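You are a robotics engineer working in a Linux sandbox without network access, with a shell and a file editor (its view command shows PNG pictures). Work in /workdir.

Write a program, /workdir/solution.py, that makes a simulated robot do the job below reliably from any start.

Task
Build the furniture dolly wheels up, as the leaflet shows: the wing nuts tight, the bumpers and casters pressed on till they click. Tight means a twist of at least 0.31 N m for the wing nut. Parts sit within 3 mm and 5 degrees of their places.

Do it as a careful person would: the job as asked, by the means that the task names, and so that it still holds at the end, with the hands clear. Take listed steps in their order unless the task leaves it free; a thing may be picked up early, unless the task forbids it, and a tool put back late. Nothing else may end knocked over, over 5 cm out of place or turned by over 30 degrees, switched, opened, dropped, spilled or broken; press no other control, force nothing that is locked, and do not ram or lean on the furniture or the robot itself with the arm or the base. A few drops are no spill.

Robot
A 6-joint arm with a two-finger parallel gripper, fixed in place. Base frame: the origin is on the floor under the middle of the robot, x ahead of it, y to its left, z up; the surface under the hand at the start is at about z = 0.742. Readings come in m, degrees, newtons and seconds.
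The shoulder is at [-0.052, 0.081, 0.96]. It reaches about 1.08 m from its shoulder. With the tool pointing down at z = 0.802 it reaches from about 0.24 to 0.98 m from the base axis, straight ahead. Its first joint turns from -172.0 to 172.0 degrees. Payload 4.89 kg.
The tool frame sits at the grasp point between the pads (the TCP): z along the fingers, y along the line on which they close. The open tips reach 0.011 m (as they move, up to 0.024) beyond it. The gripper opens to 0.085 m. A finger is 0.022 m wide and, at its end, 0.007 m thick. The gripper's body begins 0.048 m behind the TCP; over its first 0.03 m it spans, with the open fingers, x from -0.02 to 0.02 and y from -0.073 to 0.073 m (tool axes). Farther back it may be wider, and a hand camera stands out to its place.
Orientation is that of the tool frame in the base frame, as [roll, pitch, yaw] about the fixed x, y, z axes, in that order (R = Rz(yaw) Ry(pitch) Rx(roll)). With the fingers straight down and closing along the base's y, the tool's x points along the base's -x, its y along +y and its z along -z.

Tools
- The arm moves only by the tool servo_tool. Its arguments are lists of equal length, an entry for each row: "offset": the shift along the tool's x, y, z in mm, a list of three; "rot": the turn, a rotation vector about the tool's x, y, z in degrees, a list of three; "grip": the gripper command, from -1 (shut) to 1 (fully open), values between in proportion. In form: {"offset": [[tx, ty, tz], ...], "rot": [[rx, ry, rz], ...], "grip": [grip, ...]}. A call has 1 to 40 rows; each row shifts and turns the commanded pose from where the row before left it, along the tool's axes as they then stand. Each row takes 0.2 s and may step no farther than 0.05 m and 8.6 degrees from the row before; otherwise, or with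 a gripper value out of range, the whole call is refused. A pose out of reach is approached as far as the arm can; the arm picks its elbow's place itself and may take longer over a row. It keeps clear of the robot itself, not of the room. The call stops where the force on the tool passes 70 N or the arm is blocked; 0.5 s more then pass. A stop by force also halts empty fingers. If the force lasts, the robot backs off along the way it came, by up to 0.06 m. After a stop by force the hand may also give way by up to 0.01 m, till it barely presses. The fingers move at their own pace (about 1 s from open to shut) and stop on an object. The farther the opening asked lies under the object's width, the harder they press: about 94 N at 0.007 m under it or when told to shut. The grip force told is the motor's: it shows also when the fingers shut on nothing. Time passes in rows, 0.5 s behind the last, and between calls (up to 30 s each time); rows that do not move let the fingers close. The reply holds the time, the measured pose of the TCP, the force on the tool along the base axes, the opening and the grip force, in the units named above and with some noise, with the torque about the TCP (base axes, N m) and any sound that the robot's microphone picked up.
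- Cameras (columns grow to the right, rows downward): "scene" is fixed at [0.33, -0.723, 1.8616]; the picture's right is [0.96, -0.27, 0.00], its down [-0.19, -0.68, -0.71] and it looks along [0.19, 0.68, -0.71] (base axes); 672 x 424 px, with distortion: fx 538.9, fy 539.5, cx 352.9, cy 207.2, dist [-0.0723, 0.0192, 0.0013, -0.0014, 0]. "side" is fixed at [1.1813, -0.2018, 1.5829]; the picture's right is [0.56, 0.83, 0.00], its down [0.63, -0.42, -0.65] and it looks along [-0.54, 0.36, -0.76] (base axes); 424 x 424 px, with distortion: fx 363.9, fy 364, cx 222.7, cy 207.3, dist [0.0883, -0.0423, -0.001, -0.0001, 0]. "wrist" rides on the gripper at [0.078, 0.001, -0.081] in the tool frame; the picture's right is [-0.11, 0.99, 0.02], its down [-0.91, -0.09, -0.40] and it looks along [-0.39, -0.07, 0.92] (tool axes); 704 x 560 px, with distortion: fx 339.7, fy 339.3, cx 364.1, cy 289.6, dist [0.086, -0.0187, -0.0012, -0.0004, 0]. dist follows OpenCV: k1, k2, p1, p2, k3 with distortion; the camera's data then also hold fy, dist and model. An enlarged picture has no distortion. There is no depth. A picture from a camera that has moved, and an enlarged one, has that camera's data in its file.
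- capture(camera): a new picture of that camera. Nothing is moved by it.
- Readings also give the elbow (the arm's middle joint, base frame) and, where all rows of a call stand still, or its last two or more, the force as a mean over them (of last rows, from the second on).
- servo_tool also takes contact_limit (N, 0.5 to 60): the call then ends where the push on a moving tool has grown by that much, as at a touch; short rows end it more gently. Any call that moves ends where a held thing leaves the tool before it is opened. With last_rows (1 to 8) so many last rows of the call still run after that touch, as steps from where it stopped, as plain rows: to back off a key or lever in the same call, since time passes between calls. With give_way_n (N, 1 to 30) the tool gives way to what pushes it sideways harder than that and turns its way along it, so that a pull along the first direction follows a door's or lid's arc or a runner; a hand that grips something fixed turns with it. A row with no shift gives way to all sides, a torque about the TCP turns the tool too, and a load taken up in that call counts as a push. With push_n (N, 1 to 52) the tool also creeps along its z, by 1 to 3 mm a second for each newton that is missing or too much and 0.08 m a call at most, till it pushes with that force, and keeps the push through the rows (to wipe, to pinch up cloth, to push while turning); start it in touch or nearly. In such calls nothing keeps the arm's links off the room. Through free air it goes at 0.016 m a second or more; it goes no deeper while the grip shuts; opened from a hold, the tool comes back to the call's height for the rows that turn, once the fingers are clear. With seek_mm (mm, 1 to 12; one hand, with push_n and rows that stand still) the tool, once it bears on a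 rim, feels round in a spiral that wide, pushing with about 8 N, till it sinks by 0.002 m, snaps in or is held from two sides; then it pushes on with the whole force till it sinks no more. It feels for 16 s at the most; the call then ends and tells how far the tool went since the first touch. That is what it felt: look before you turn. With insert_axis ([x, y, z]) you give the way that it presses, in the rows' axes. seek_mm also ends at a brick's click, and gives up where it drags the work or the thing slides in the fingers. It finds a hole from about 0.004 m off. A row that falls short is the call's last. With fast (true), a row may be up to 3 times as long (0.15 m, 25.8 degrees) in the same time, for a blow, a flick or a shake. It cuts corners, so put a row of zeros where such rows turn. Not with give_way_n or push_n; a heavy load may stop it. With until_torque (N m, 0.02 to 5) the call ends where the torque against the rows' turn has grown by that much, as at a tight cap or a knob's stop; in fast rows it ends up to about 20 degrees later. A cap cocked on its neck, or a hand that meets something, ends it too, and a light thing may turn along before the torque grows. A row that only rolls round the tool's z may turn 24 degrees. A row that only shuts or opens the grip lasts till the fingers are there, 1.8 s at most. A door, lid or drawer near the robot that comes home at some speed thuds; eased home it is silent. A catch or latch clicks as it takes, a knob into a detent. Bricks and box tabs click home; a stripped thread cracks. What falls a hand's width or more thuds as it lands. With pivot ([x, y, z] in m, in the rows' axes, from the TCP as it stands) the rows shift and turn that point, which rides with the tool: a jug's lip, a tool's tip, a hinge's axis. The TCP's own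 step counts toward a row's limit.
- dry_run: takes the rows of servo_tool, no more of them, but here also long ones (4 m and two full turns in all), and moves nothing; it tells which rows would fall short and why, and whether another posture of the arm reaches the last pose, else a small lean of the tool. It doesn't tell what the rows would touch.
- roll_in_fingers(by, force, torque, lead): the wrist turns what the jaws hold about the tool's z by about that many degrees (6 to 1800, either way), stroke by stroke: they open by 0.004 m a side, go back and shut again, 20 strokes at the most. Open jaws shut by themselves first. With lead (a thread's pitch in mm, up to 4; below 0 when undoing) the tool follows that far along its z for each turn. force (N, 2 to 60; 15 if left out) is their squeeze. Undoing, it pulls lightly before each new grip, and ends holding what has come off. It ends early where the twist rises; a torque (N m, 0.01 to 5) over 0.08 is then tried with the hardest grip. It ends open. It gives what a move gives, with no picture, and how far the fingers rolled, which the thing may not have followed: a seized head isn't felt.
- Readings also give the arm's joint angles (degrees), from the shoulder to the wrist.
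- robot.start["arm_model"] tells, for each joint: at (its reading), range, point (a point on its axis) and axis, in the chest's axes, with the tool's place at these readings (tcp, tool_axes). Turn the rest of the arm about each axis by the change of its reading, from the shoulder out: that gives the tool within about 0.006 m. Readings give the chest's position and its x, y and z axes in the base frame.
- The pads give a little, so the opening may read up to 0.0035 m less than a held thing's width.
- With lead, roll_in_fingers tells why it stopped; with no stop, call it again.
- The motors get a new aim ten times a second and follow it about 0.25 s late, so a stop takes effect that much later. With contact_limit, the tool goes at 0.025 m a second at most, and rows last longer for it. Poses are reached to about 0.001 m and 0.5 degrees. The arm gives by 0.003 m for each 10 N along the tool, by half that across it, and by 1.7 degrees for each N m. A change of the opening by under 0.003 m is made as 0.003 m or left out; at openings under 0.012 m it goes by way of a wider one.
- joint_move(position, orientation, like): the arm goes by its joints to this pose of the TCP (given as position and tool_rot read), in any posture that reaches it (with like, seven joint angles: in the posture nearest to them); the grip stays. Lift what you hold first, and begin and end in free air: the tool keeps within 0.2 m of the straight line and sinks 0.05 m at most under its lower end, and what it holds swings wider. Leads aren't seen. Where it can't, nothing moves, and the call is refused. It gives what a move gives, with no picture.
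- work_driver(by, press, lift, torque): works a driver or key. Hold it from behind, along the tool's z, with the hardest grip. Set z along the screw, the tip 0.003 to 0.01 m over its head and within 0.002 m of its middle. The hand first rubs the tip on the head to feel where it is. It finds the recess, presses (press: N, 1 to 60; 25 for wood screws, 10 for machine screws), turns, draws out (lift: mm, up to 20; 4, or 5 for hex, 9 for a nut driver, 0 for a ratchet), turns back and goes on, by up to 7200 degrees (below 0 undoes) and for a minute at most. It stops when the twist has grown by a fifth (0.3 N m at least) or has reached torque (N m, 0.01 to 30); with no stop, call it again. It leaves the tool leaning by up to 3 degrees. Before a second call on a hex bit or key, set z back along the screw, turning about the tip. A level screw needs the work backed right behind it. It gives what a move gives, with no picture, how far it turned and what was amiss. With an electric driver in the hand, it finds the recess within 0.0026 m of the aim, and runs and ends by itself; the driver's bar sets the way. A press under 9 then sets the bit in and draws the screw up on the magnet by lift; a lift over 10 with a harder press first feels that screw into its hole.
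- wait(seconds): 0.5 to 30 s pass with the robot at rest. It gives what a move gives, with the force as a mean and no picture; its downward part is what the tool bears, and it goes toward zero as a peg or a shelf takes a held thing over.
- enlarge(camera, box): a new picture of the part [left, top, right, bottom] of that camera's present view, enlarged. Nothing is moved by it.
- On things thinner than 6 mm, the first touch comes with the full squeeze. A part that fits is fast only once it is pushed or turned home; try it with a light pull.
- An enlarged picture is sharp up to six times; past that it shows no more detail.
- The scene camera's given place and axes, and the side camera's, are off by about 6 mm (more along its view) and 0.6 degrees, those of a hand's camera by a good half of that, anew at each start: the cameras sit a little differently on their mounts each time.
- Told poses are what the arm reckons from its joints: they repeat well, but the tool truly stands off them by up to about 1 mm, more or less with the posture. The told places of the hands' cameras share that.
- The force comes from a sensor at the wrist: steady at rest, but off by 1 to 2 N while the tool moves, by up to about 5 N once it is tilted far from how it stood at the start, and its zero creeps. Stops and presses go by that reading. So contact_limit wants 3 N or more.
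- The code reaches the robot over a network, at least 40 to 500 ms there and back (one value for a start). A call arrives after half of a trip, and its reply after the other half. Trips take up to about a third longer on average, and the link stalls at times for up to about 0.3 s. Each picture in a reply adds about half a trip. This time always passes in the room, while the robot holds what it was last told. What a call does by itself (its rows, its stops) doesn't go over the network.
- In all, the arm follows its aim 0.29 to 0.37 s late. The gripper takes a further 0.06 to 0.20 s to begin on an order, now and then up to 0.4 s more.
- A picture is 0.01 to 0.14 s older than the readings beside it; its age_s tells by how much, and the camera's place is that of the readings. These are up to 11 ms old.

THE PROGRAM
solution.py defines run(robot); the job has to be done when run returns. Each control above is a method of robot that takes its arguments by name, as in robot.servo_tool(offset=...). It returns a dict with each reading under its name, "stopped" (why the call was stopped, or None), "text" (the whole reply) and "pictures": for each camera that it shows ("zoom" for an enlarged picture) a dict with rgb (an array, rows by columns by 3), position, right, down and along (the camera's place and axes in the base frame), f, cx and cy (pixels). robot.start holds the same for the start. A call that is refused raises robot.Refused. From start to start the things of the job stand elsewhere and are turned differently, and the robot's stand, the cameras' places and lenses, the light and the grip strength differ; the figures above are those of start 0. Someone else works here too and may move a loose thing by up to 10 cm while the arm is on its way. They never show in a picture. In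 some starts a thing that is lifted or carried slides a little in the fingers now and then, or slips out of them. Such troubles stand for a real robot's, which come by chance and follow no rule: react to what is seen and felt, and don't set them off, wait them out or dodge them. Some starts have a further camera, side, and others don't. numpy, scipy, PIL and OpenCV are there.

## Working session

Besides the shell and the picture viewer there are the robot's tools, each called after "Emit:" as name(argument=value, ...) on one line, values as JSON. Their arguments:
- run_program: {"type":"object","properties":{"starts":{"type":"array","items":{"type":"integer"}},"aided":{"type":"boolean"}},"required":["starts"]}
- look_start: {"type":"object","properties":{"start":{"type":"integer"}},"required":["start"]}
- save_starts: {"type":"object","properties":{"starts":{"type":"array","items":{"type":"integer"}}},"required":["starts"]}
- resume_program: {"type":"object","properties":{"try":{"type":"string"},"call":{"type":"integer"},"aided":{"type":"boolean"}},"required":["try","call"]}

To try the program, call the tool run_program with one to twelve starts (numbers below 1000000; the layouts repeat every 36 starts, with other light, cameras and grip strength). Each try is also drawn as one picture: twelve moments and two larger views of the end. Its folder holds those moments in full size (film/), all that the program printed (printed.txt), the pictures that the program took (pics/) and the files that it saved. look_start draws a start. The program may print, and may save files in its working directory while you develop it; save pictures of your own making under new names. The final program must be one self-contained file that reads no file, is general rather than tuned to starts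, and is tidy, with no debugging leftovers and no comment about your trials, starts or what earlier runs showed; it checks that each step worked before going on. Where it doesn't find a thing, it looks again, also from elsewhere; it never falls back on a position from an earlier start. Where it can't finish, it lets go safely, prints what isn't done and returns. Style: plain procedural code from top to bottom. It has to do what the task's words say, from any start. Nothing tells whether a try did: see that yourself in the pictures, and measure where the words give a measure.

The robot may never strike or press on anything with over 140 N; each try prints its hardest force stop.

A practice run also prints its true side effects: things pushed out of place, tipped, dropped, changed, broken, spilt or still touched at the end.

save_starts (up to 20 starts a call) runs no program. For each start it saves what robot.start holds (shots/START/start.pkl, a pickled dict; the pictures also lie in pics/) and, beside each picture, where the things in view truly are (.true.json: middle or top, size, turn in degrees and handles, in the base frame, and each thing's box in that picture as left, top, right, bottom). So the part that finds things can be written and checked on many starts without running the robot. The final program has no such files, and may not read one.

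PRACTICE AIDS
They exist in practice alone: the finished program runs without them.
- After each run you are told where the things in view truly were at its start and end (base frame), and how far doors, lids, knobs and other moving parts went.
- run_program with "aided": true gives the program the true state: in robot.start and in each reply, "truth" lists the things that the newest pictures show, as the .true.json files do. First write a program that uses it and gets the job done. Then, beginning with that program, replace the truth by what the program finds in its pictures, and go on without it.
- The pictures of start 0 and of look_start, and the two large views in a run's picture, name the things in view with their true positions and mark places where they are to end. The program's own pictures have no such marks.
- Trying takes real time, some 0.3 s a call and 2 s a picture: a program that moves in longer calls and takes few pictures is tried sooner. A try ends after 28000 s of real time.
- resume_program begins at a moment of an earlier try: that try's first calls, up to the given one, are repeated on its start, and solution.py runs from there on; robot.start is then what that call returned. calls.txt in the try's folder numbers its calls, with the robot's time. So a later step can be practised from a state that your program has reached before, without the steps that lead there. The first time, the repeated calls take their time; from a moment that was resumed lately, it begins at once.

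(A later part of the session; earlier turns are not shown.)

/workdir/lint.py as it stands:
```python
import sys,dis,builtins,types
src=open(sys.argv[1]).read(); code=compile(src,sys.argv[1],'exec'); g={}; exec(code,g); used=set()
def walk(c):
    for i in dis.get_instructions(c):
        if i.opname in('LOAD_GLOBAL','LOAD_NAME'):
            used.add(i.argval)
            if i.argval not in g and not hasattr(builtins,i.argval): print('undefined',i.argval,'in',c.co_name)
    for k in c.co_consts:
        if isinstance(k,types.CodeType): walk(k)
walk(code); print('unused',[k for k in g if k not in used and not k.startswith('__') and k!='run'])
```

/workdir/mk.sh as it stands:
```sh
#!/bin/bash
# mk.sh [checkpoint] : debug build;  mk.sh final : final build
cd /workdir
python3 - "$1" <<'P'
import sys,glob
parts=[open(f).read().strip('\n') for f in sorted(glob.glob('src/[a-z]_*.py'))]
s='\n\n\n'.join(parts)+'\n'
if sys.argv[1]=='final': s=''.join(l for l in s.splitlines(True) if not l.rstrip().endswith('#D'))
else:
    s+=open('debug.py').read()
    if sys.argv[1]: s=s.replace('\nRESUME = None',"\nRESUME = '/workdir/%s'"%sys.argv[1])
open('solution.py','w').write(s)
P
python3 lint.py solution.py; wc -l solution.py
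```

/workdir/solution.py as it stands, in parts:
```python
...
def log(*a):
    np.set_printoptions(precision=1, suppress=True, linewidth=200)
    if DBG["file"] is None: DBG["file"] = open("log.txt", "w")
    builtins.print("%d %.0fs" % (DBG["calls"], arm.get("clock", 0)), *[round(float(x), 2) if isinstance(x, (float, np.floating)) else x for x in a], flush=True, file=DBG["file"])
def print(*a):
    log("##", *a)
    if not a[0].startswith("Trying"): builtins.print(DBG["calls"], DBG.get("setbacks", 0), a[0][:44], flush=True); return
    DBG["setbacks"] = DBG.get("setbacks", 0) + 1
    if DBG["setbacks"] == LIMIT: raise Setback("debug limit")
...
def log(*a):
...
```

Emit:
run_program(starts=[139,174,117,83,84,85,86,87,88,89,91,92])

```text
start 139: the program ran to its end; ended at 1915 s after 1071 calls; force stops 0; side effects: none; picture: runs/068_start139/film.png
truly, at the start (base frame, m): caster batten middle [0.507, 0.521, 0.745], turned 26.0 degrees; caster batten middle [0.457, 0.603, 0.745], turned 18.0 degrees; washer middle [0.734, -0.017, 0.753], turned -56.0 degrees; washer middle [0.801, 0.024, 0.753], turned -50.0 degrees; washer middle [0.866, 0.063, 0.753], turned -67.0 degrees; washer middle [0.933, 0.103, 0.753], turned 137.0 degrees; corner bumper middle [0.518, 0.772, 0.74], turned 56.0 degrees; wing nut middle [0.789, -0.157, 0.743], turned -146.0 degrees; caster middle [0.518, 0.268, 0.748], turned 152.0 degrees; corner bumper middle [0.387, 0.697, 0.74], turned 77.0 degrees; wing nut middle [0.886, -0.092, 0.743], turned 156.0 degrees; caster middle [0.859, 0.358, 0.748], turned 77.0 degrees; corner bumper middle [0.267, 0.737, 0.74], turned -26.0 degrees; wing nut middle [0.922, 0.269, 0.743], turned 21.0 degrees; caster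 middle [0.614, 0.08, 0.748], turned -60.0 degrees; corner bumper middle [0.728, 0.785, 0.74], turned -127.0 degrees
truly, at the end (base frame, m): caster batten middle [0.724, 0.36, 0.763], turned -61.0 degrees; caster batten middle [0.62, 0.3, 0.763], turned -60.0 degrees; washer middle [0.701, 0.401, 0.774], turned -18.0 degrees; washer middle [0.595, 0.34, 0.774], turned -11.0 degrees; washer middle [0.747, 0.32, 0.774], turned -58.0 degrees; washer middle [0.643, 0.259, 0.774], turned 146.0 degrees; corner bumper middle [0.68, 0.533, 0.758], turned 46.0 degrees; wing nut middle [0.701, 0.401, 0.786], turned 24.0 degrees; caster middle [0.683, 0.189, 0.789], turned -60.0 degrees; corner bumper middle [0.663, 0.128, 0.758], turned 16.0 degrees; wing nut middle [0.596, 0.341, 0.786], turned 27.0 degrees; caster middle [0.664, 0.466, 0.789], turned -60.0 degrees; corner bumper middle [0.85, 0.235, 0.758], turned -55.0 degrees; wing nut middle [0.747, 0.32, 0.786], turned -165.0 degrees; caster middle [0.787, 0.249, 0.789], turned -60.0 degrees; corner bumper middle [0.493, 0.425, 0.758], turned -137.0 degrees
1071 6 The dolly is built.

start 174: the program ran to its end; ended at 1814 s after 922 calls; force stops 0; side effects: none; picture: runs/068_start174/film.png
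truly, at the start (base frame, m): caster batten middle [0.033, 0.65, 0.761], turned 55.0 degrees; caster batten middle [0.022, 0.777, 0.761], turned 46.0 degrees; washer middle [0.456, 0.227, 0.769], turned -12.0 degrees; washer middle [0.495, 0.299, 0.769], turned -24.0 degrees; washer middle [0.536, 0.37, 0.769], turned -51.0 degrees; washer middle [0.577, 0.445, 0.769], turned 148.0 degrees; corner bumper middle [-0.271, 0.731, 0.755], turned -175.0 degrees; wing nut middle [0.647, 0.201, 0.759], turned -77.0 degrees; caster middle [0.272, 0.293, 0.763], turned -97.0 degrees; corner bumper middle [-0.07, 0.792, 0.755], turned -122.0 degrees; wing nut middle [0.578, 0.28, 0.767], turned 112.0 degrees; caster middle [0.495, 0.578, 0.763], turned 93.0 degrees; corner bumper middle [0.107, 0.961, 0.755], turned -66.0 degrees; wing nut middle [0.607, 0.105, 0.759], turned 97.0 degrees; caster middle [0.61, 0.638, 0.763], turned 119.0 degrees; corner bumper middle [0.002, 0.874, 0.755], turned -86.0 degrees
truly, at the end (base frame, m): caster batten middle [0.269, 0.576, 0.779], turned -32.0 degrees; caster batten middle [0.201, 0.467, 0.779], turned -32.0 degrees; washer middle [0.227, 0.602, 0.792], turned 36.0 degrees; washer middle [0.159, 0.493, 0.792], turned 23.0 degrees; washer middle [0.311, 0.55, 0.792], turned -34.0 degrees; washer middle [0.244, 0.442, 0.792], turned 163.0 degrees; corner bumper middle [0.329, 0.327, 0.774], turned 113.0 degrees; wing nut middle [0.159, 0.493, 0.804], turned 175.0 degrees; caster middle [0.385, 0.504, 0.807], turned -31.0 degrees; corner bumper middle [0.451, 0.522, 0.774], turned 156.0 degrees; wing nut middle [0.311, 0.549, 0.804], turned 160.0 degrees; caster middle [0.317, 0.395, 0.807], turned -32.0 degrees; corner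 bumper middle [0.02, 0.52, 0.774], turned -58.0 degrees; wing nut middle [0.227, 0.602, 0.804], turned -12.0 degrees; caster middle [0.16, 0.644, 0.807], turned -32.0 degrees; corner bumper middle [0.142, 0.715, 0.774], turned -59.0 degrees
922 1 The dolly is built.

start 117: the program ran to its end; ended at 1796 s after 946 calls; force stops 0; side effects: none; picture: runs/068_start117/film.png
truly, at the start (base frame, m): caster batten middle [0.409, 0.648, 0.761], turned 36.0 degrees; caster batten middle [0.394, 0.783, 0.761], turned -142.0 degrees; washer middle [0.7, 0.132, 0.769], turned 119.0 degrees; washer middle [0.766, 0.18, 0.769], turned 113.0 degrees; washer middle [0.832, 0.226, 0.769], turned 113.0 degrees; washer middle [0.9, 0.275, 0.769], turned -70.0 degrees; corner bumper middle [0.167, 0.79, 0.755], turned -84.0 degrees; wing nut middle [0.776, -0.046, 0.758], turned -13.0 degrees; caster middle [0.445, 0.385, 0.763], turned 56.0 degrees; corner bumper middle [0.23, 0.673, 0.755], turned 168.0 degrees; wing nut middle [0.846, 0.024, 0.758], turned -50.0 degrees; caster middle [0.954, 0.115, 0.763], turned -36.0 degrees; corner bumper middle [0.328, 0.832, 0.755], turned 87.0 degrees; wing nut middle [1.043, 0.366, 0.758], turned 112.0 degrees; caster middle [0.945, 0.376, 0.763], turned 12.0 degrees; corner bumper middle [0.57, 0.79, 0.755], turned 13.0 degrees
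truly, at the end (base frame, m): caster batten middle [0.646, 0.509, 0.779], turned -51.0 degrees; caster batten middle [0.547, 0.429, 0.779], turned 129.0 degrees; washer middle [0.615, 0.547, 0.791], turned 151.0 degrees; washer middle [0.515, 0.468, 0.791], turned 137.0 degrees; washer middle [0.677, 0.47, 0.791], turned 136.0 degrees; washer middle [0.578, 0.391, 0.791], turned -46.0 degrees; corner bumper middle [0.62, 0.256, 0.774], turned -166.0 degrees; wing nut middle [0.615, 0.547, 0.804], turned -175.0 degrees; caster middle [0.731, 0.403, 0.807], turned -51.0 degrees; corner bumper middle [0.798, 0.399, 0.774], turned 128.0 degrees; wing nut middle [0.516, 0.467, 0.804], turned 171.0 degrees; caster middle [0.631, 0.323, 0.807], turned -51.0 degrees; corner bumper middle [0.572, 0.681, 0.774], turned 79.0 degrees; wing nut middle [0.577, 0.39, 0.804], turned 172.0 degrees; caster middle [0.467, 0.529, 0.807], turned -51.0 degrees; corner bumper middle [0.394, 0.539, 0.774], turned 12.0 degrees
946 1 The dolly is built.

start 83: the program ran to its end; ended at 1469 s after 913 calls; force stops 0; side effects: none; picture: runs/068_start83/film.png
truly, at the start (base frame, m): caster batten middle [0.338, 0.662, 0.748], turned 41.0 degrees; caster batten middle [0.302, 0.729, 0.748], turned 44.0 degrees; washer middle [0.617, 0.134, 0.756], turned -37.0 degrees; washer middle [0.684, 0.182, 0.756], turned 124.0 degrees; washer middle [0.751, 0.227, 0.756], turned -64.0 degrees; washer middle [0.817, 0.275, 0.756], turned 105.0 degrees; corner bumper middle [0.115, 0.768, 0.742], turned -177.0 degrees; wing nut middle [0.681, 0.122, 0.754], turned -97.0 degrees; caster middle [0.572, 0.195, 0.773], turned -55.0 degrees; corner bumper middle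 [0.143, 0.839, 0.742], turned 92.0 degrees; wing nut middle [0.714, -0.005, 0.746], turned -66.0 degrees; caster middle [0.652, 0.599, 0.75], turned -97.0 degrees; corner bumper middle [0.21, 0.8, 0.742], turned 55.0 degrees; wing nut middle [0.854, 0.201, 0.754], turned -142.0 degrees; caster middle [0.861, 0.422, 0.75], turned 167.0 degrees; corner bumper middle [0.299, 0.831, 0.742], turned -109.0 degrees
truly, at the end (base frame, m): caster batten middle [0.562, 0.506, 0.766], turned -52.0 degrees; caster batten middle [0.463, 0.427, 0.766], turned -52.0 degrees; washer middle [0.531, 0.544, 0.778], turned 24.0 degrees; washer middle [0.432, 0.465, 0.778], turned -166.0 degrees; washer middle [0.592, 0.466, 0.778], turned -39.0 degrees; washer middle [0.492, 0.388, 0.778], turned 131.0 degrees; corner bumper middle [0.713, 0.394, 0.761], turned 129.0 degrees; wing nut middle [0.532, 0.543, 0.79], turned 132.0 degrees; caster middle [0.646, 0.4, 0.794], turned -52.0 degrees; corner bumper middle [0.491, 0.677, 0.761], turned 53.0 degrees; wing nut middle [0.432, 0.465, 0.79], turned -41.0 degrees; caster middle [0.483, 0.605, 0.794], turned -52.0 degrees; corner bumper middle [0.535, 0.254, 0.761], turned -48.0 degrees; wing nut middle [0.593, 0.466, 0.79], turned 124.0 degrees; caster middle [0.384, 0.527, 0.794], turned -52.0 degrees; corner bumper middle [0.312, 0.537, 0.761], turned -118.0 degrees
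913 5 The dolly is built.

start 84: the program ran to its end; ended at 1408 s after 919 calls; force stops 0; side effects: none; picture: runs/068_start84/film.png
truly, at the start (base frame, m): caster batten middle [0.398, 0.69, 0.759], turned 28.0 degrees; caster batten middle [0.285, 0.731, 0.759], turned 35.0 degrees; washer middle [0.616, 0.08, 0.768], turned 143.0 degrees; washer middle [0.677, 0.138, 0.768], turned 131.0 degrees; washer middle [0.737, 0.2, 0.768], turned 134.0 degrees; washer middle [0.799, 0.26, 0.768], turned 138.0 degrees; corner bumper middle [0.093, 0.731, 0.754], turned 85.0 degrees; wing nut middle [0.768, 0.012, 0.757], turned -155.0 degrees; caster middle [0.456, 0.194, 0.762], turned -100.0 degrees; corner bumper middle [0.231, 0.814, 0.754], turned -39.0 degrees; wing nut middle [0.679, 0.031, 0.766], turned 41.0 degrees; caster middle [0.664, 0.557, 0.762], turned -133.0 degrees; corner bumper middle [0.317, 0.837, 0.754], turned 12.0 degrees; wing nut middle [0.697, -0.066, 0.757], turned -173.0 degrees; caster middle [0.819, 0.096, 0.762], turned 117.0 degrees; corner bumper middle [0.454, 0.895, 0.754], turned 124.0 degrees
truly, at the end (base frame, m): caster batten middle [0.447, 0.418, 0.778], turned -55.0 degrees; caster batten middle [0.554, 0.493, 0.778], turned -55.0 degrees; washer middle [0.526, 0.534, 0.791], turned -176.0 degrees; washer middle [0.418, 0.459, 0.791], turned 171.0 degrees; washer middle [0.584, 0.45, 0.791], turned 163.0 degrees; washer middle [0.476, 0.376, 0.791], turned 148.0 degrees; corner bumper middle [0.703, 0.369, 0.773], turned -11.0 degrees; wing nut middle [0.584, 0.451, 0.804], turned 0.0 degrees; caster middle [0.634, 0.379, 0.807], turned -55.0 degrees; corner bumper middle [0.51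, 0.235, 0.773], turned -105.0 degrees; wing nut middle [0.526, 0.534, 0.804], turned -169.0 degrees; caster middle [0.479, 0.601, 0.807], turned -55.0 degrees; corner bumper middle [0.491, 0.675, 0.773], turned 16.0 degrees; wing nut middle [0.418, 0.459, 0.804], turned 11.0 degrees; caster middle [0.527, 0.304, 0.807], turned -55.0 degrees; corner bumper middle [0.298, 0.541, 0.773], turned 120.0 degrees
919 0 The dolly is built.

start 85: the program ran to its end; ended at 1657 s after 881 calls; force stops 0; side effects: none; picture: runs/068_start85/film.png
truly, at the start (base frame, m): caster batten middle [0.417, 0.443, 0.759], turned 32.0 degrees; caster batten middle [0.35, 0.497, 0.759], turned 35.0 degrees; washer middle [0.622, -0.107, 0.767], turned -68.0 degrees; washer middle [0.692, -0.06, 0.767], turned 124.0 degrees; washer middle [0.764, -0.015, 0.767], turned 122.0 degrees; washer middle [0.832, 0.031, 0.767], turned 134.0 degrees; corner bumper middle [0.175, 0.636, 0.754], turned -102.0 degrees; wing nut middle [0.547, -0.08, 0.757], turned 141.0 degrees; caster middle [0.504, 0.009, 0.762], turned 170.0 degrees; corner bumper middle [0.278, 0.583, 0.754], turned -54.0 degrees; wing nut middle [0.701, -0.238, 0.757], turned -56.0 degrees; caster middle [0.65, 0.003, 0.785], turned -57.0 degrees; corner bumper middle [0.266, 0.688, 0.754], turned -22.0 degrees; wing nut middle [0.898, 0.183, 0.757], turned -111.0 degrees; caster middle [0.72, 0.049, 0.785], turned -46.0 degrees; corner bumper middle [0.469, 0.741, 0.754], turned -162.0 degrees
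truly, at the end (base frame, m): caster batten middle [0.613, 0.277, 0.778], turned -57.0 degrees; caster batten middle [0.503, 0.207, 0.778], turned -57.0 degrees; washer middle [0.585, 0.319, 0.79], turned -19.0 degrees; washer middle [0.475, 0.249, 0.79], turned 167.0 degrees; washer middle [0.64, 0.235, 0.79], turned 163.0 degrees; washer middle [0.53, 0.165, 0.79], turned 155.0 degrees; corner bumper middle [0.56, 0.024, 0.773], turned 152.0 degrees; wing nut middle [0.585, 0.319, 0.803], turned -23.0 degrees; caster middle [0.433, 0.317, 0.806], turned -57.0 degrees; corner bumper middle [0.755, 0.15, 0.773], turned -151.0 degrees; wing nut middle [0.476, 0.249, 0.803], turned 142.0 degrees; caster middle [0.687, 0.162, 0.806], turned -57.0 degrees; corner bumper middle [0.555, 0.46, 0.773], turned -101.0 degrees; wing nut middle [0.53, 0.165, 0.803], turned -50.0 degrees; caster middle [0.577, 0.091, 0.806], turned -57.0 degrees; corner bumper middle [0.36, 0.334, 0.773], turned -180.0 degrees
881 0 The dolly is built.

start 86: the program ran to its end; ended at 1841 s after 1031 calls; force stops 0; side effects: none; picture: runs/068_start86/film.png
truly, at the start (base frame, m): caster batten middle [0.208, 0.743, 0.757], turned 52.0 degrees; caster batten middle [0.094, 0.729, 0.757], turned 52.0 degrees; washer middle [0.643, 0.251, 0.765], turned -34.0 degrees; washer middle [0.686, 0.323, 0.765], turned 133.0 degrees; washer middle [0.729, 0.398, 0.765], turned -40.0 degrees; washer middle [0.774, 0.471, 0.765], turned -11.0 degrees; corner bumper middle [0.203, 0.48, 0.751], turned 115.0 degrees; wing nut middle [0.809, 0.155, 0.755], turned -98.0 degrees; caster middle [0.501, 0.311, 0.763], turned -15.0 degrees; corner bumper middle [0.06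, 0.931, 0.751], turned 133.0 degrees; wing nut middle [0.664, 0.287, 0.763], turned 144.0 degrees; caster middle [0.877, 0.259, 0.76], turned -12.0 degrees; corner bumper middle [0.212, 0.963, 0.751], turned -59.0 degrees; wing nut middle [0.865, 0.44, 0.763], turned 18.0 degrees; caster middle [0.487, 0.758, 0.76], turned -104.0 degrees; corner bumper middle [0.017, 0.814, 0.751], turned 165.0 degrees
truly, at the end (base frame, m): caster batten middle [0.385, 0.506, 0.776], turned -32.0 degrees; caster batten middle [0.456, 0.619, 0.776], turned -32.0 degrees; washer middle [0.413, 0.645, 0.789], turned 4.0 degrees; washer middle [0.342, 0.532, 0.789], turned 170.0 degrees; washer middle [0.5, 0.591, 0.789], turned -13.0 degrees; washer middle [0.429, 0.478, 0.789], turned -30.0 degrees; corner bumper middle [0.645, 0.563, 0.771], turned 73.0 degrees; wing nut middle [0.342, 0.532, 0.802], turned 175.0 degrees; caster middle [0.505, 0.43, 0.805], turned -32.0 degrees; corner bumper middle [0.323, 0.763, 0.771], turned 123.0 degrees; wing nut middle [0.412, 0.646, 0.802], turned 178.0 degrees; caster middle [0.576, 0.544, 0.805], turned -32.0 degrees; corner bumper middle [0.197, 0.561, 0.771], turned -69.0 degrees; wing nut middle [0.43, 0.478, 0.802], turned -16.0 degrees; caster middle [0.342, 0.69, 0.805], turned -32.0 degrees; corner bumper middle [0.519, 0.36, 0.771], turned 101.0 degrees
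1031 1 The dolly is built.

start 87: the program ran to its end; ended at 1423 s after 955 calls; force stops 0; side effects: none; picture: runs/068_start87/film.png
truly, at the start (base frame, m): caster batten middle [0.627, 0.253, 0.757], turned 5.0 degrees; caster batten middle [0.604, 0.323, 0.757], turned 5.0 degrees; washer middle [0.512, -0.363, 0.765], turned 108.0 degrees; washer middle [0.593, -0.35, 0.765], turned -61.0 degrees; washer middle [0.672, -0.336, 0.765], turned -76.0 degrees; washer middle [0.752, -0.321, 0.765], turned 99.0 degrees; corner bumper middle [0.675, 0.527, 0.752], turned -169.0 degrees; wing nut middle [0.509, -0.486, 0.755], turned -21.0 degrees; caster middle [0.457, -0.19, 0.759], turned 114.0 degrees; corner bumper middle [0.499, 0.402, 0.752], turned 103.0 degrees; wing nut middle [0.59, -0.521, 0.755], turned 40.0 degrees; caster middle [0.706, -0.513, 0.759], turned 11.0 degrees; corner bumper middle [0.418, 0.495, 0.752], turned -170.0 degrees; wing nut middle [0.888, -0.28, 0.755], turned -104.0 degrees; caster middle [0.8, 0.082, 0.76], turned 48.0 degrees; corner bumper middle [0.787, 0.426, 0.752], turned 81.0 degrees
truly, at the end (base frame, m): caster batten middle [0.664, 0.003, 0.775], turned -75.0 degrees; caster batten middle [0.544, -0.03, 0.775], turned -75.0 degrees; washer middle [0.652, 0.048, 0.787], turned 152.0 degrees; washer middle [0.532, 0.016, 0.787], turned -27.0 degrees; washer middle [0.678, -0.045, 0.787], turned -60.0 degrees; washer middle [0.557, -0.077, 0.787], turned 115.0 degrees; corner bumper middle [0.666, 0.185, 0.77], turned 166.0 degrees; wing nut middle [0.653, 0.049, 0.799], turned 175.0 degrees; caster middle [0.699, -0.125, 0.802], turned -74.0 degrees; corner bumper middle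 [0.759, -0.155, 0.77], turned 48.0 degrees; wing nut middle [0.532, 0.016, 0.799], turned -20.0 degrees; caster middle [0.511, 0.091, 0.802], turned -75.0 degrees; corner bumper middle [0.544, -0.214, 0.77], turned 94.0 degrees; wing nut middle [0.558, -0.077, 0.799], turned -30.0 degrees; caster middle [0.579, -0.157, 0.802], turned -75.0 degrees; corner bumper middle [0.451, 0.127, 0.77], turned 66.0 degrees
955 4 The dolly is built.

start 88: the program ran to its end; ended at 1516 s after 834 calls; force stops 0; side effects: none; picture: runs/068_start88/film.png
truly, at the start (base frame, m): caster batten middle [0.377, 0.461, 0.752], turned 36.0 degrees; caster batten middle [0.535, 0.674, 0.752], turned 29.0 degrees; washer middle [0.646, -0.097, 0.76], turned -55.0 degrees; washer middle [0.716, -0.053, 0.76], turned 142.0 degrees; washer middle [0.785, -0.009, 0.76], turned 137.0 degrees; washer middle [0.856, 0.036, 0.76], turned 125.0 degrees; corner bumper middle [0.272, 0.586, 0.747], turned -115.0 degrees; wing nut middle [0.926, -0.108, 0.75], turned 111.0 degrees; caster middle [0.745, -0.252, 0.755], turned -9.0 degrees; corner bumper middle [0.212, 0.527, 0.747], turned -112.0 degrees; wing nut middle [0.977, 0.056, 0.75], turned -23.0 degrees; caster middle [0.675, 0.011, 0.778], turned -57.0 degrees; corner bumper middle [0.413, 0.753, 0.747], turned -8.0 degrees; wing nut middle [0.792, -0.151, 0.75], turned 17.0 degrees; caster middle [0.796, 0.265, 0.755], turned -74.0 degrees; corner bumper middle [0.193, 0.647, 0.747], turned -97.0 degrees
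truly, at the end (base frame, m): caster batten middle [0.615, 0.308, 0.77], turned -61.0 degrees; caster batten middle [0.505, 0.246, 0.77], turned -60.0 degrees; washer middle [0.59, 0.352, 0.783], turned -5.0 degrees; washer middle [0.48, 0.289, 0.783], turned -175.0 degrees; washer middle [0.639, 0.265, 0.783], turned 172.0 degrees; washer middle [0.529, 0.203, 0.783], turned 143.0 degrees; corner bumper middle [0.549, 0.064, 0.765], turned 175.0 degrees; wing nut middle [0.639, 0.266, 0.795], turned 125.0 degrees; caster middle [0.553, 0.42, 0.798], turned -60.0 degrees; corner bumper middle [0.748, 0.176, 0.765], turned -176.0 degrees; wing nut middle [0.528, 0.203, 0.795], turned -51.0 degrees; caster middle [0.681, 0.19, 0.798], turned -60.0 degrees; corner bumper middle [0.371, 0.379, 0.765], turned -30.0 degrees; wing nut middle [0.591, 0.352, 0.795], turned -37.0 degrees; caster middle [0.442, 0.357, 0.798], turned -60.0 degrees; corner bumper middle [0.57, 0.492, 0.765], turned -136.0 degrees
834 0 The dolly is built.

start 89: the program ran to its end; ended at 1536 s after 894 calls; force stops 0; side effects: none; picture: runs/068_start89/film.png
truly, at the start (base frame, m): caster batten middle [0.395, 0.597, 0.757], turned 52.0 degrees; caster batten middle [0.36, 0.7, 0.757], turned 56.0 degrees; washer middle [0.687, 0.096, 0.764], turned -29.0 degrees; washer middle [0.744, 0.149, 0.764], turned -50.0 degrees; washer middle [0.803, 0.201, 0.764], turned -64.0 degrees; washer middle [0.86, 0.253, 0.764], turned -45.0 degrees; corner bumper middle [0.164, 0.756, 0.752], turned -116.0 degrees; wing nut middle [0.871, 0.082, 0.755], turned 26.0 degrees; caster middle [0.639, 0.149, 0.781], turned -47.0 degrees; corner bumper middle [0.125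, 0.671, 0.752], turned -83.0 degrees; wing nut middle [0.936, 0.117, 0.755], turned 22.0 degrees; caster middle [1.015, 0.168, 0.759], turned -3.0 degrees; corner bumper middle [0.512, 0.883, 0.752], turned 43.0 degrees; wing nut middle [0.843, -0.01, 0.755], turned -95.0 degrees; caster middle [0.515, 0.224, 0.759], turned 12.0 degrees; corner bumper middle [0.21, 0.67, 0.752], turned 35.0 degrees
truly, at the end (base frame, m): caster batten middle [0.605, 0.469, 0.774], turned -43.0 degrees; caster batten middle [0.524, 0.381, 0.774], turned -43.0 degrees; washer middle [0.571, 0.5, 0.786], turned 24.0 degrees; washer middle [0.49, 0.412, 0.786], turned -16.0 degrees; washer middle [0.639, 0.438, 0.786], turned -41.0 degrees; washer middle [0.558, 0.349, 0.786], turned -42.0 degrees; corner bumper middle [0.512, 0.62, 0.769], turned -147.0 degrees; wing nut middle [0.64, 0.438, 0.797], turned 16.0 degrees; caster middle [0.699, 0.382, 0.8], turned -43.0 degrees; corner bumper middle [0.763, 0.389, 0.769], turned -136.0 degrees; wing nut middle [0.558, 0.349, 0.797], turned 5.0 degrees; caster middle [0.435, 0.463, 0.8], turned -43.0 degrees; corner bumper middle [0.366, 0.461, 0.769], turned 32.0 degrees; wing nut middle [0.49, 0.412, 0.797], turned 24.0 degrees; caster middle [0.617, 0.295, 0.8], turned -43.0 degrees; corner bumper middle [0.617, 0.23, 0.769], turned -18.0 degrees
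894 0 The dolly is built.

start 91: the program ran to its end; ended at 1504 s after 977 calls; force stops 0; side effects: none; picture: runs/068_start91/film.png
truly, at the start (base frame, m): caster batten middle [0.482, 0.571, 0.762], turned 37.0 degrees; caster batten middle [0.442, 0.622, 0.762], turned 40.0 degrees; washer middle [0.716, 0.009, 0.771], turned -59.0 degrees; washer middle [0.788, 0.052, 0.771], turned 98.0 degrees; washer middle [0.863, 0.096, 0.771], turned 108.0 degrees; washer middle [0.937, 0.141, 0.771], turned 122.0 degrees; corner bumper middle [0.391, 0.698, 0.757], turned -127.0 degrees; wing nut middle [0.829, -0.102, 0.76], turned 80.0 degrees; caster middle [0.674, 0.076, 0.789], turned -45.0 degrees; corner bumper middle [0.658, 0.773, 0.757], turned 93.0 degrees; wing nut middle [0.957, 0.059, 0.769], turned 76.0 degrees; caster middle [0.487, 0.258, 0.765], turned 70.0 degrees; corner bumper middle [0.288, 0.653, 0.757], turned 145.0 degrees; wing nut middle [0.752, -0.039, 0.769], turned -158.0 degrees; caster middle [0.974, 0.274, 0.765], turned -14.0 degrees; corner bumper middle [0.4, 0.841, 0.757], turned 137.0 degrees
truly, at the end (base frame, m): caster batten middle [0.689, 0.415, 0.782], turned -55.0 degrees; caster batten middle [0.579, 0.338, 0.782], turned -55.0 degrees; washer middle [0.659, 0.457, 0.795], turned 3.0 degrees; washer middle [0.549, 0.38, 0.795], turned 122.0 degrees; washer middle [0.718, 0.372, 0.795], turned 125.0 degrees; washer middle [0.609, 0.296, 0.795], turned 134.0 degrees; corner bumper middle [0.841, 0.29, 0.777], turned -171.0 degrees; wing nut middle [0.549, 0.38, 0.808], turned 72.0 degrees; caster middle [0.77, 0.299, 0.811], turned -54.0 degrees; corner bumper middle [0.426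, 0.463, 0.777], turned 126.0 degrees; wing nut middle [0.718, 0.372, 0.808], turned -116.0 degrees; caster middle [0.661, 0.222, 0.811], turned -55.0 degrees; corner bumper middle [0.645, 0.152, 0.777], turned 77.0 degrees; wing nut middle [0.658, 0.457, 0.808], turned 75.0 degrees; caster middle [0.501, 0.447, 0.811], turned -54.0 degrees; corner bumper middle [0.622, 0.601, 0.777], turned 154.0 degrees
977 1 The dolly is built.

start 92: the program ran to its end; ended at 1357 s after 889 calls; force stops 0; side effects: none; picture: runs/068_start92/film.png
truly, at the start (base frame, m): caster batten middle [0.718, 0.364, 0.744], turned -1.0 degrees; caster batten middle [0.66, 0.461, 0.744], turned -7.0 degrees; washer middle [0.647, -0.195, 0.751], turned -91.0 degrees; washer middle [0.721, -0.195, 0.751], turned -73.0 degrees; washer middle [0.797, -0.194, 0.751], turned 93.0 degrees; washer middle [0.87, -0.193, 0.751], turned 91.0 degrees; corner bumper middle [0.756, 0.535, 0.739], turned -5.0 degrees; wing nut middle [0.642, -0.375, 0.742], turned -72.0 degrees; caster middle [0.912, -0.38, 0.747], turned -134.0 degrees; corner bumper middle [0.566, 0.536, 0.739], turned -52.0 degrees; wing nut middle [0.792, -0.251, 0.75], turned 120.0 degrees; caster middle [0.721, -0.126, 0.767], turned -89.0 degrees; corner bumper middle [0.526, 0.594, 0.739], turned -63.0 degrees; wing nut middle [0.802, -0.367, 0.742], turned 164.0 degrees; caster middle [0.959, -0.116, 0.746], turned -95.0 degrees; corner bumper middle [0.674, 0.562, 0.739], turned 88.0 degrees
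truly, at the end (base frame, m): caster batten middle [0.802, 0.132, 0.761], turned -90.0 degrees; caster batten middle [0.687, 0.132, 0.761], turned -90.0 degrees; washer middle [0.802, 0.177, 0.772], turned -70.0 degrees; washer middle [0.687, 0.177, 0.772], turned -24.0 degrees; washer middle [0.802, 0.088, 0.772], turned 108.0 degrees; washer middle [0.687, 0.087, 0.772], turned 114.0 degrees; corner bumper middle [0.641, 0.296, 0.756], turned -25.0 degrees; wing nut middle [0.802, 0.177, 0.783], turned -63.0 degrees; caster middle [0.687, 0.248, 0.786], turned -90.0 degrees; corner bumper middle [0.848, -0.031, 0.756], turned -112.0 degrees; wing nut middle [0.687, 0.177, 0.783], turned 126.0 degrees; caster middle [0.802, 0.01, 0.786], turned -90.0 degrees; corner bumper middle [0.642, -0.032, 0.756], turned -123.0 degrees; wing nut middle [0.802, 0.088, 0.783], turned 114.0 degrees; caster middle [0.802, 0.248, 0.786], turned -90.0 degrees; corner bumper middle [0.848, 0.296, 0.756], turned 75.0 degrees
889 0 The dolly is built.
```

```bash
cd /workdir; for d in runs/068_*; do grep -H "## Try" $d/log.txt | sed 's/log.txt://; s/## Trying again//' | cut -c15-80; done; python3 - <<'E'
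import glob,re,collections
tot=0;bad=0;wig=0
for f in sorted(glob.glob('runs/068_*/log.txt')):
    L=open(f).read().split('\n')
    for i,l in enumerate(L):
        if ' tip in' in l:
            tot+=1
            m=[x for x in L[max(0,i-5):i] if 'marks' in x]
            bad+= bool(m and eval(m[-1].split('marks')[1])[0][3]<0.52)
            s=[x for x in L[i:i+8] if 'slid on' in x]
            wig+= bool(s and float(re.findall(r'\[([^\]]*)\]',s[0])[0].split()[2])>8)
print(tot,bad,wig)
E
grep -h -i "hardest" runs/068_*/printed.txt | head -3; ./mk.sh final; cp solution.py final_3.py; grep -n "log(\|#D\|open(\|pickle\|checkpoint" solution.py; awk 'length>120' solution.py | wc -l
```

```text
117/320 463s : the batten is not where it was seen.
139/181 209s : the bumper slipped out of the fingers.
139/186 214s : the bumper is not on its place.
139/335 442s : the batten slipped out of the fingers.
139/351 467s : the batten slipped out of the fingers.
139/356 473s : the batten is not on its place.
139/927 1625s : the caster slipped out of the fingers.
174/495 835s : the nut is not where it was seen.
83/612 944s : the nut slipped out of the fingers.
83/617 951s : the nut is not on its place.
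83/826 1318s : the caster slipped out of the fingers.
83/831 1326s : the caster is not on its place.
83/863 1376s : the caster slipped out of the fingers.
86/298 406s : the bumper is not where it was seen.
87/205 182s : the bumper slipped out of the fingers.
87/210 187s : the bumper is not on its place.
87/746 1108s : the caster is not where it was seen.
87/826 1224s : the caster slipped out of the fingers.
91/196 156s : the bumper is not where it was seen.
41 7 1
unused []
2096 solution.py
1112:    brightness = [np.log(smoothed(view, 1.2)[..., 0]) for view in views]
0
```

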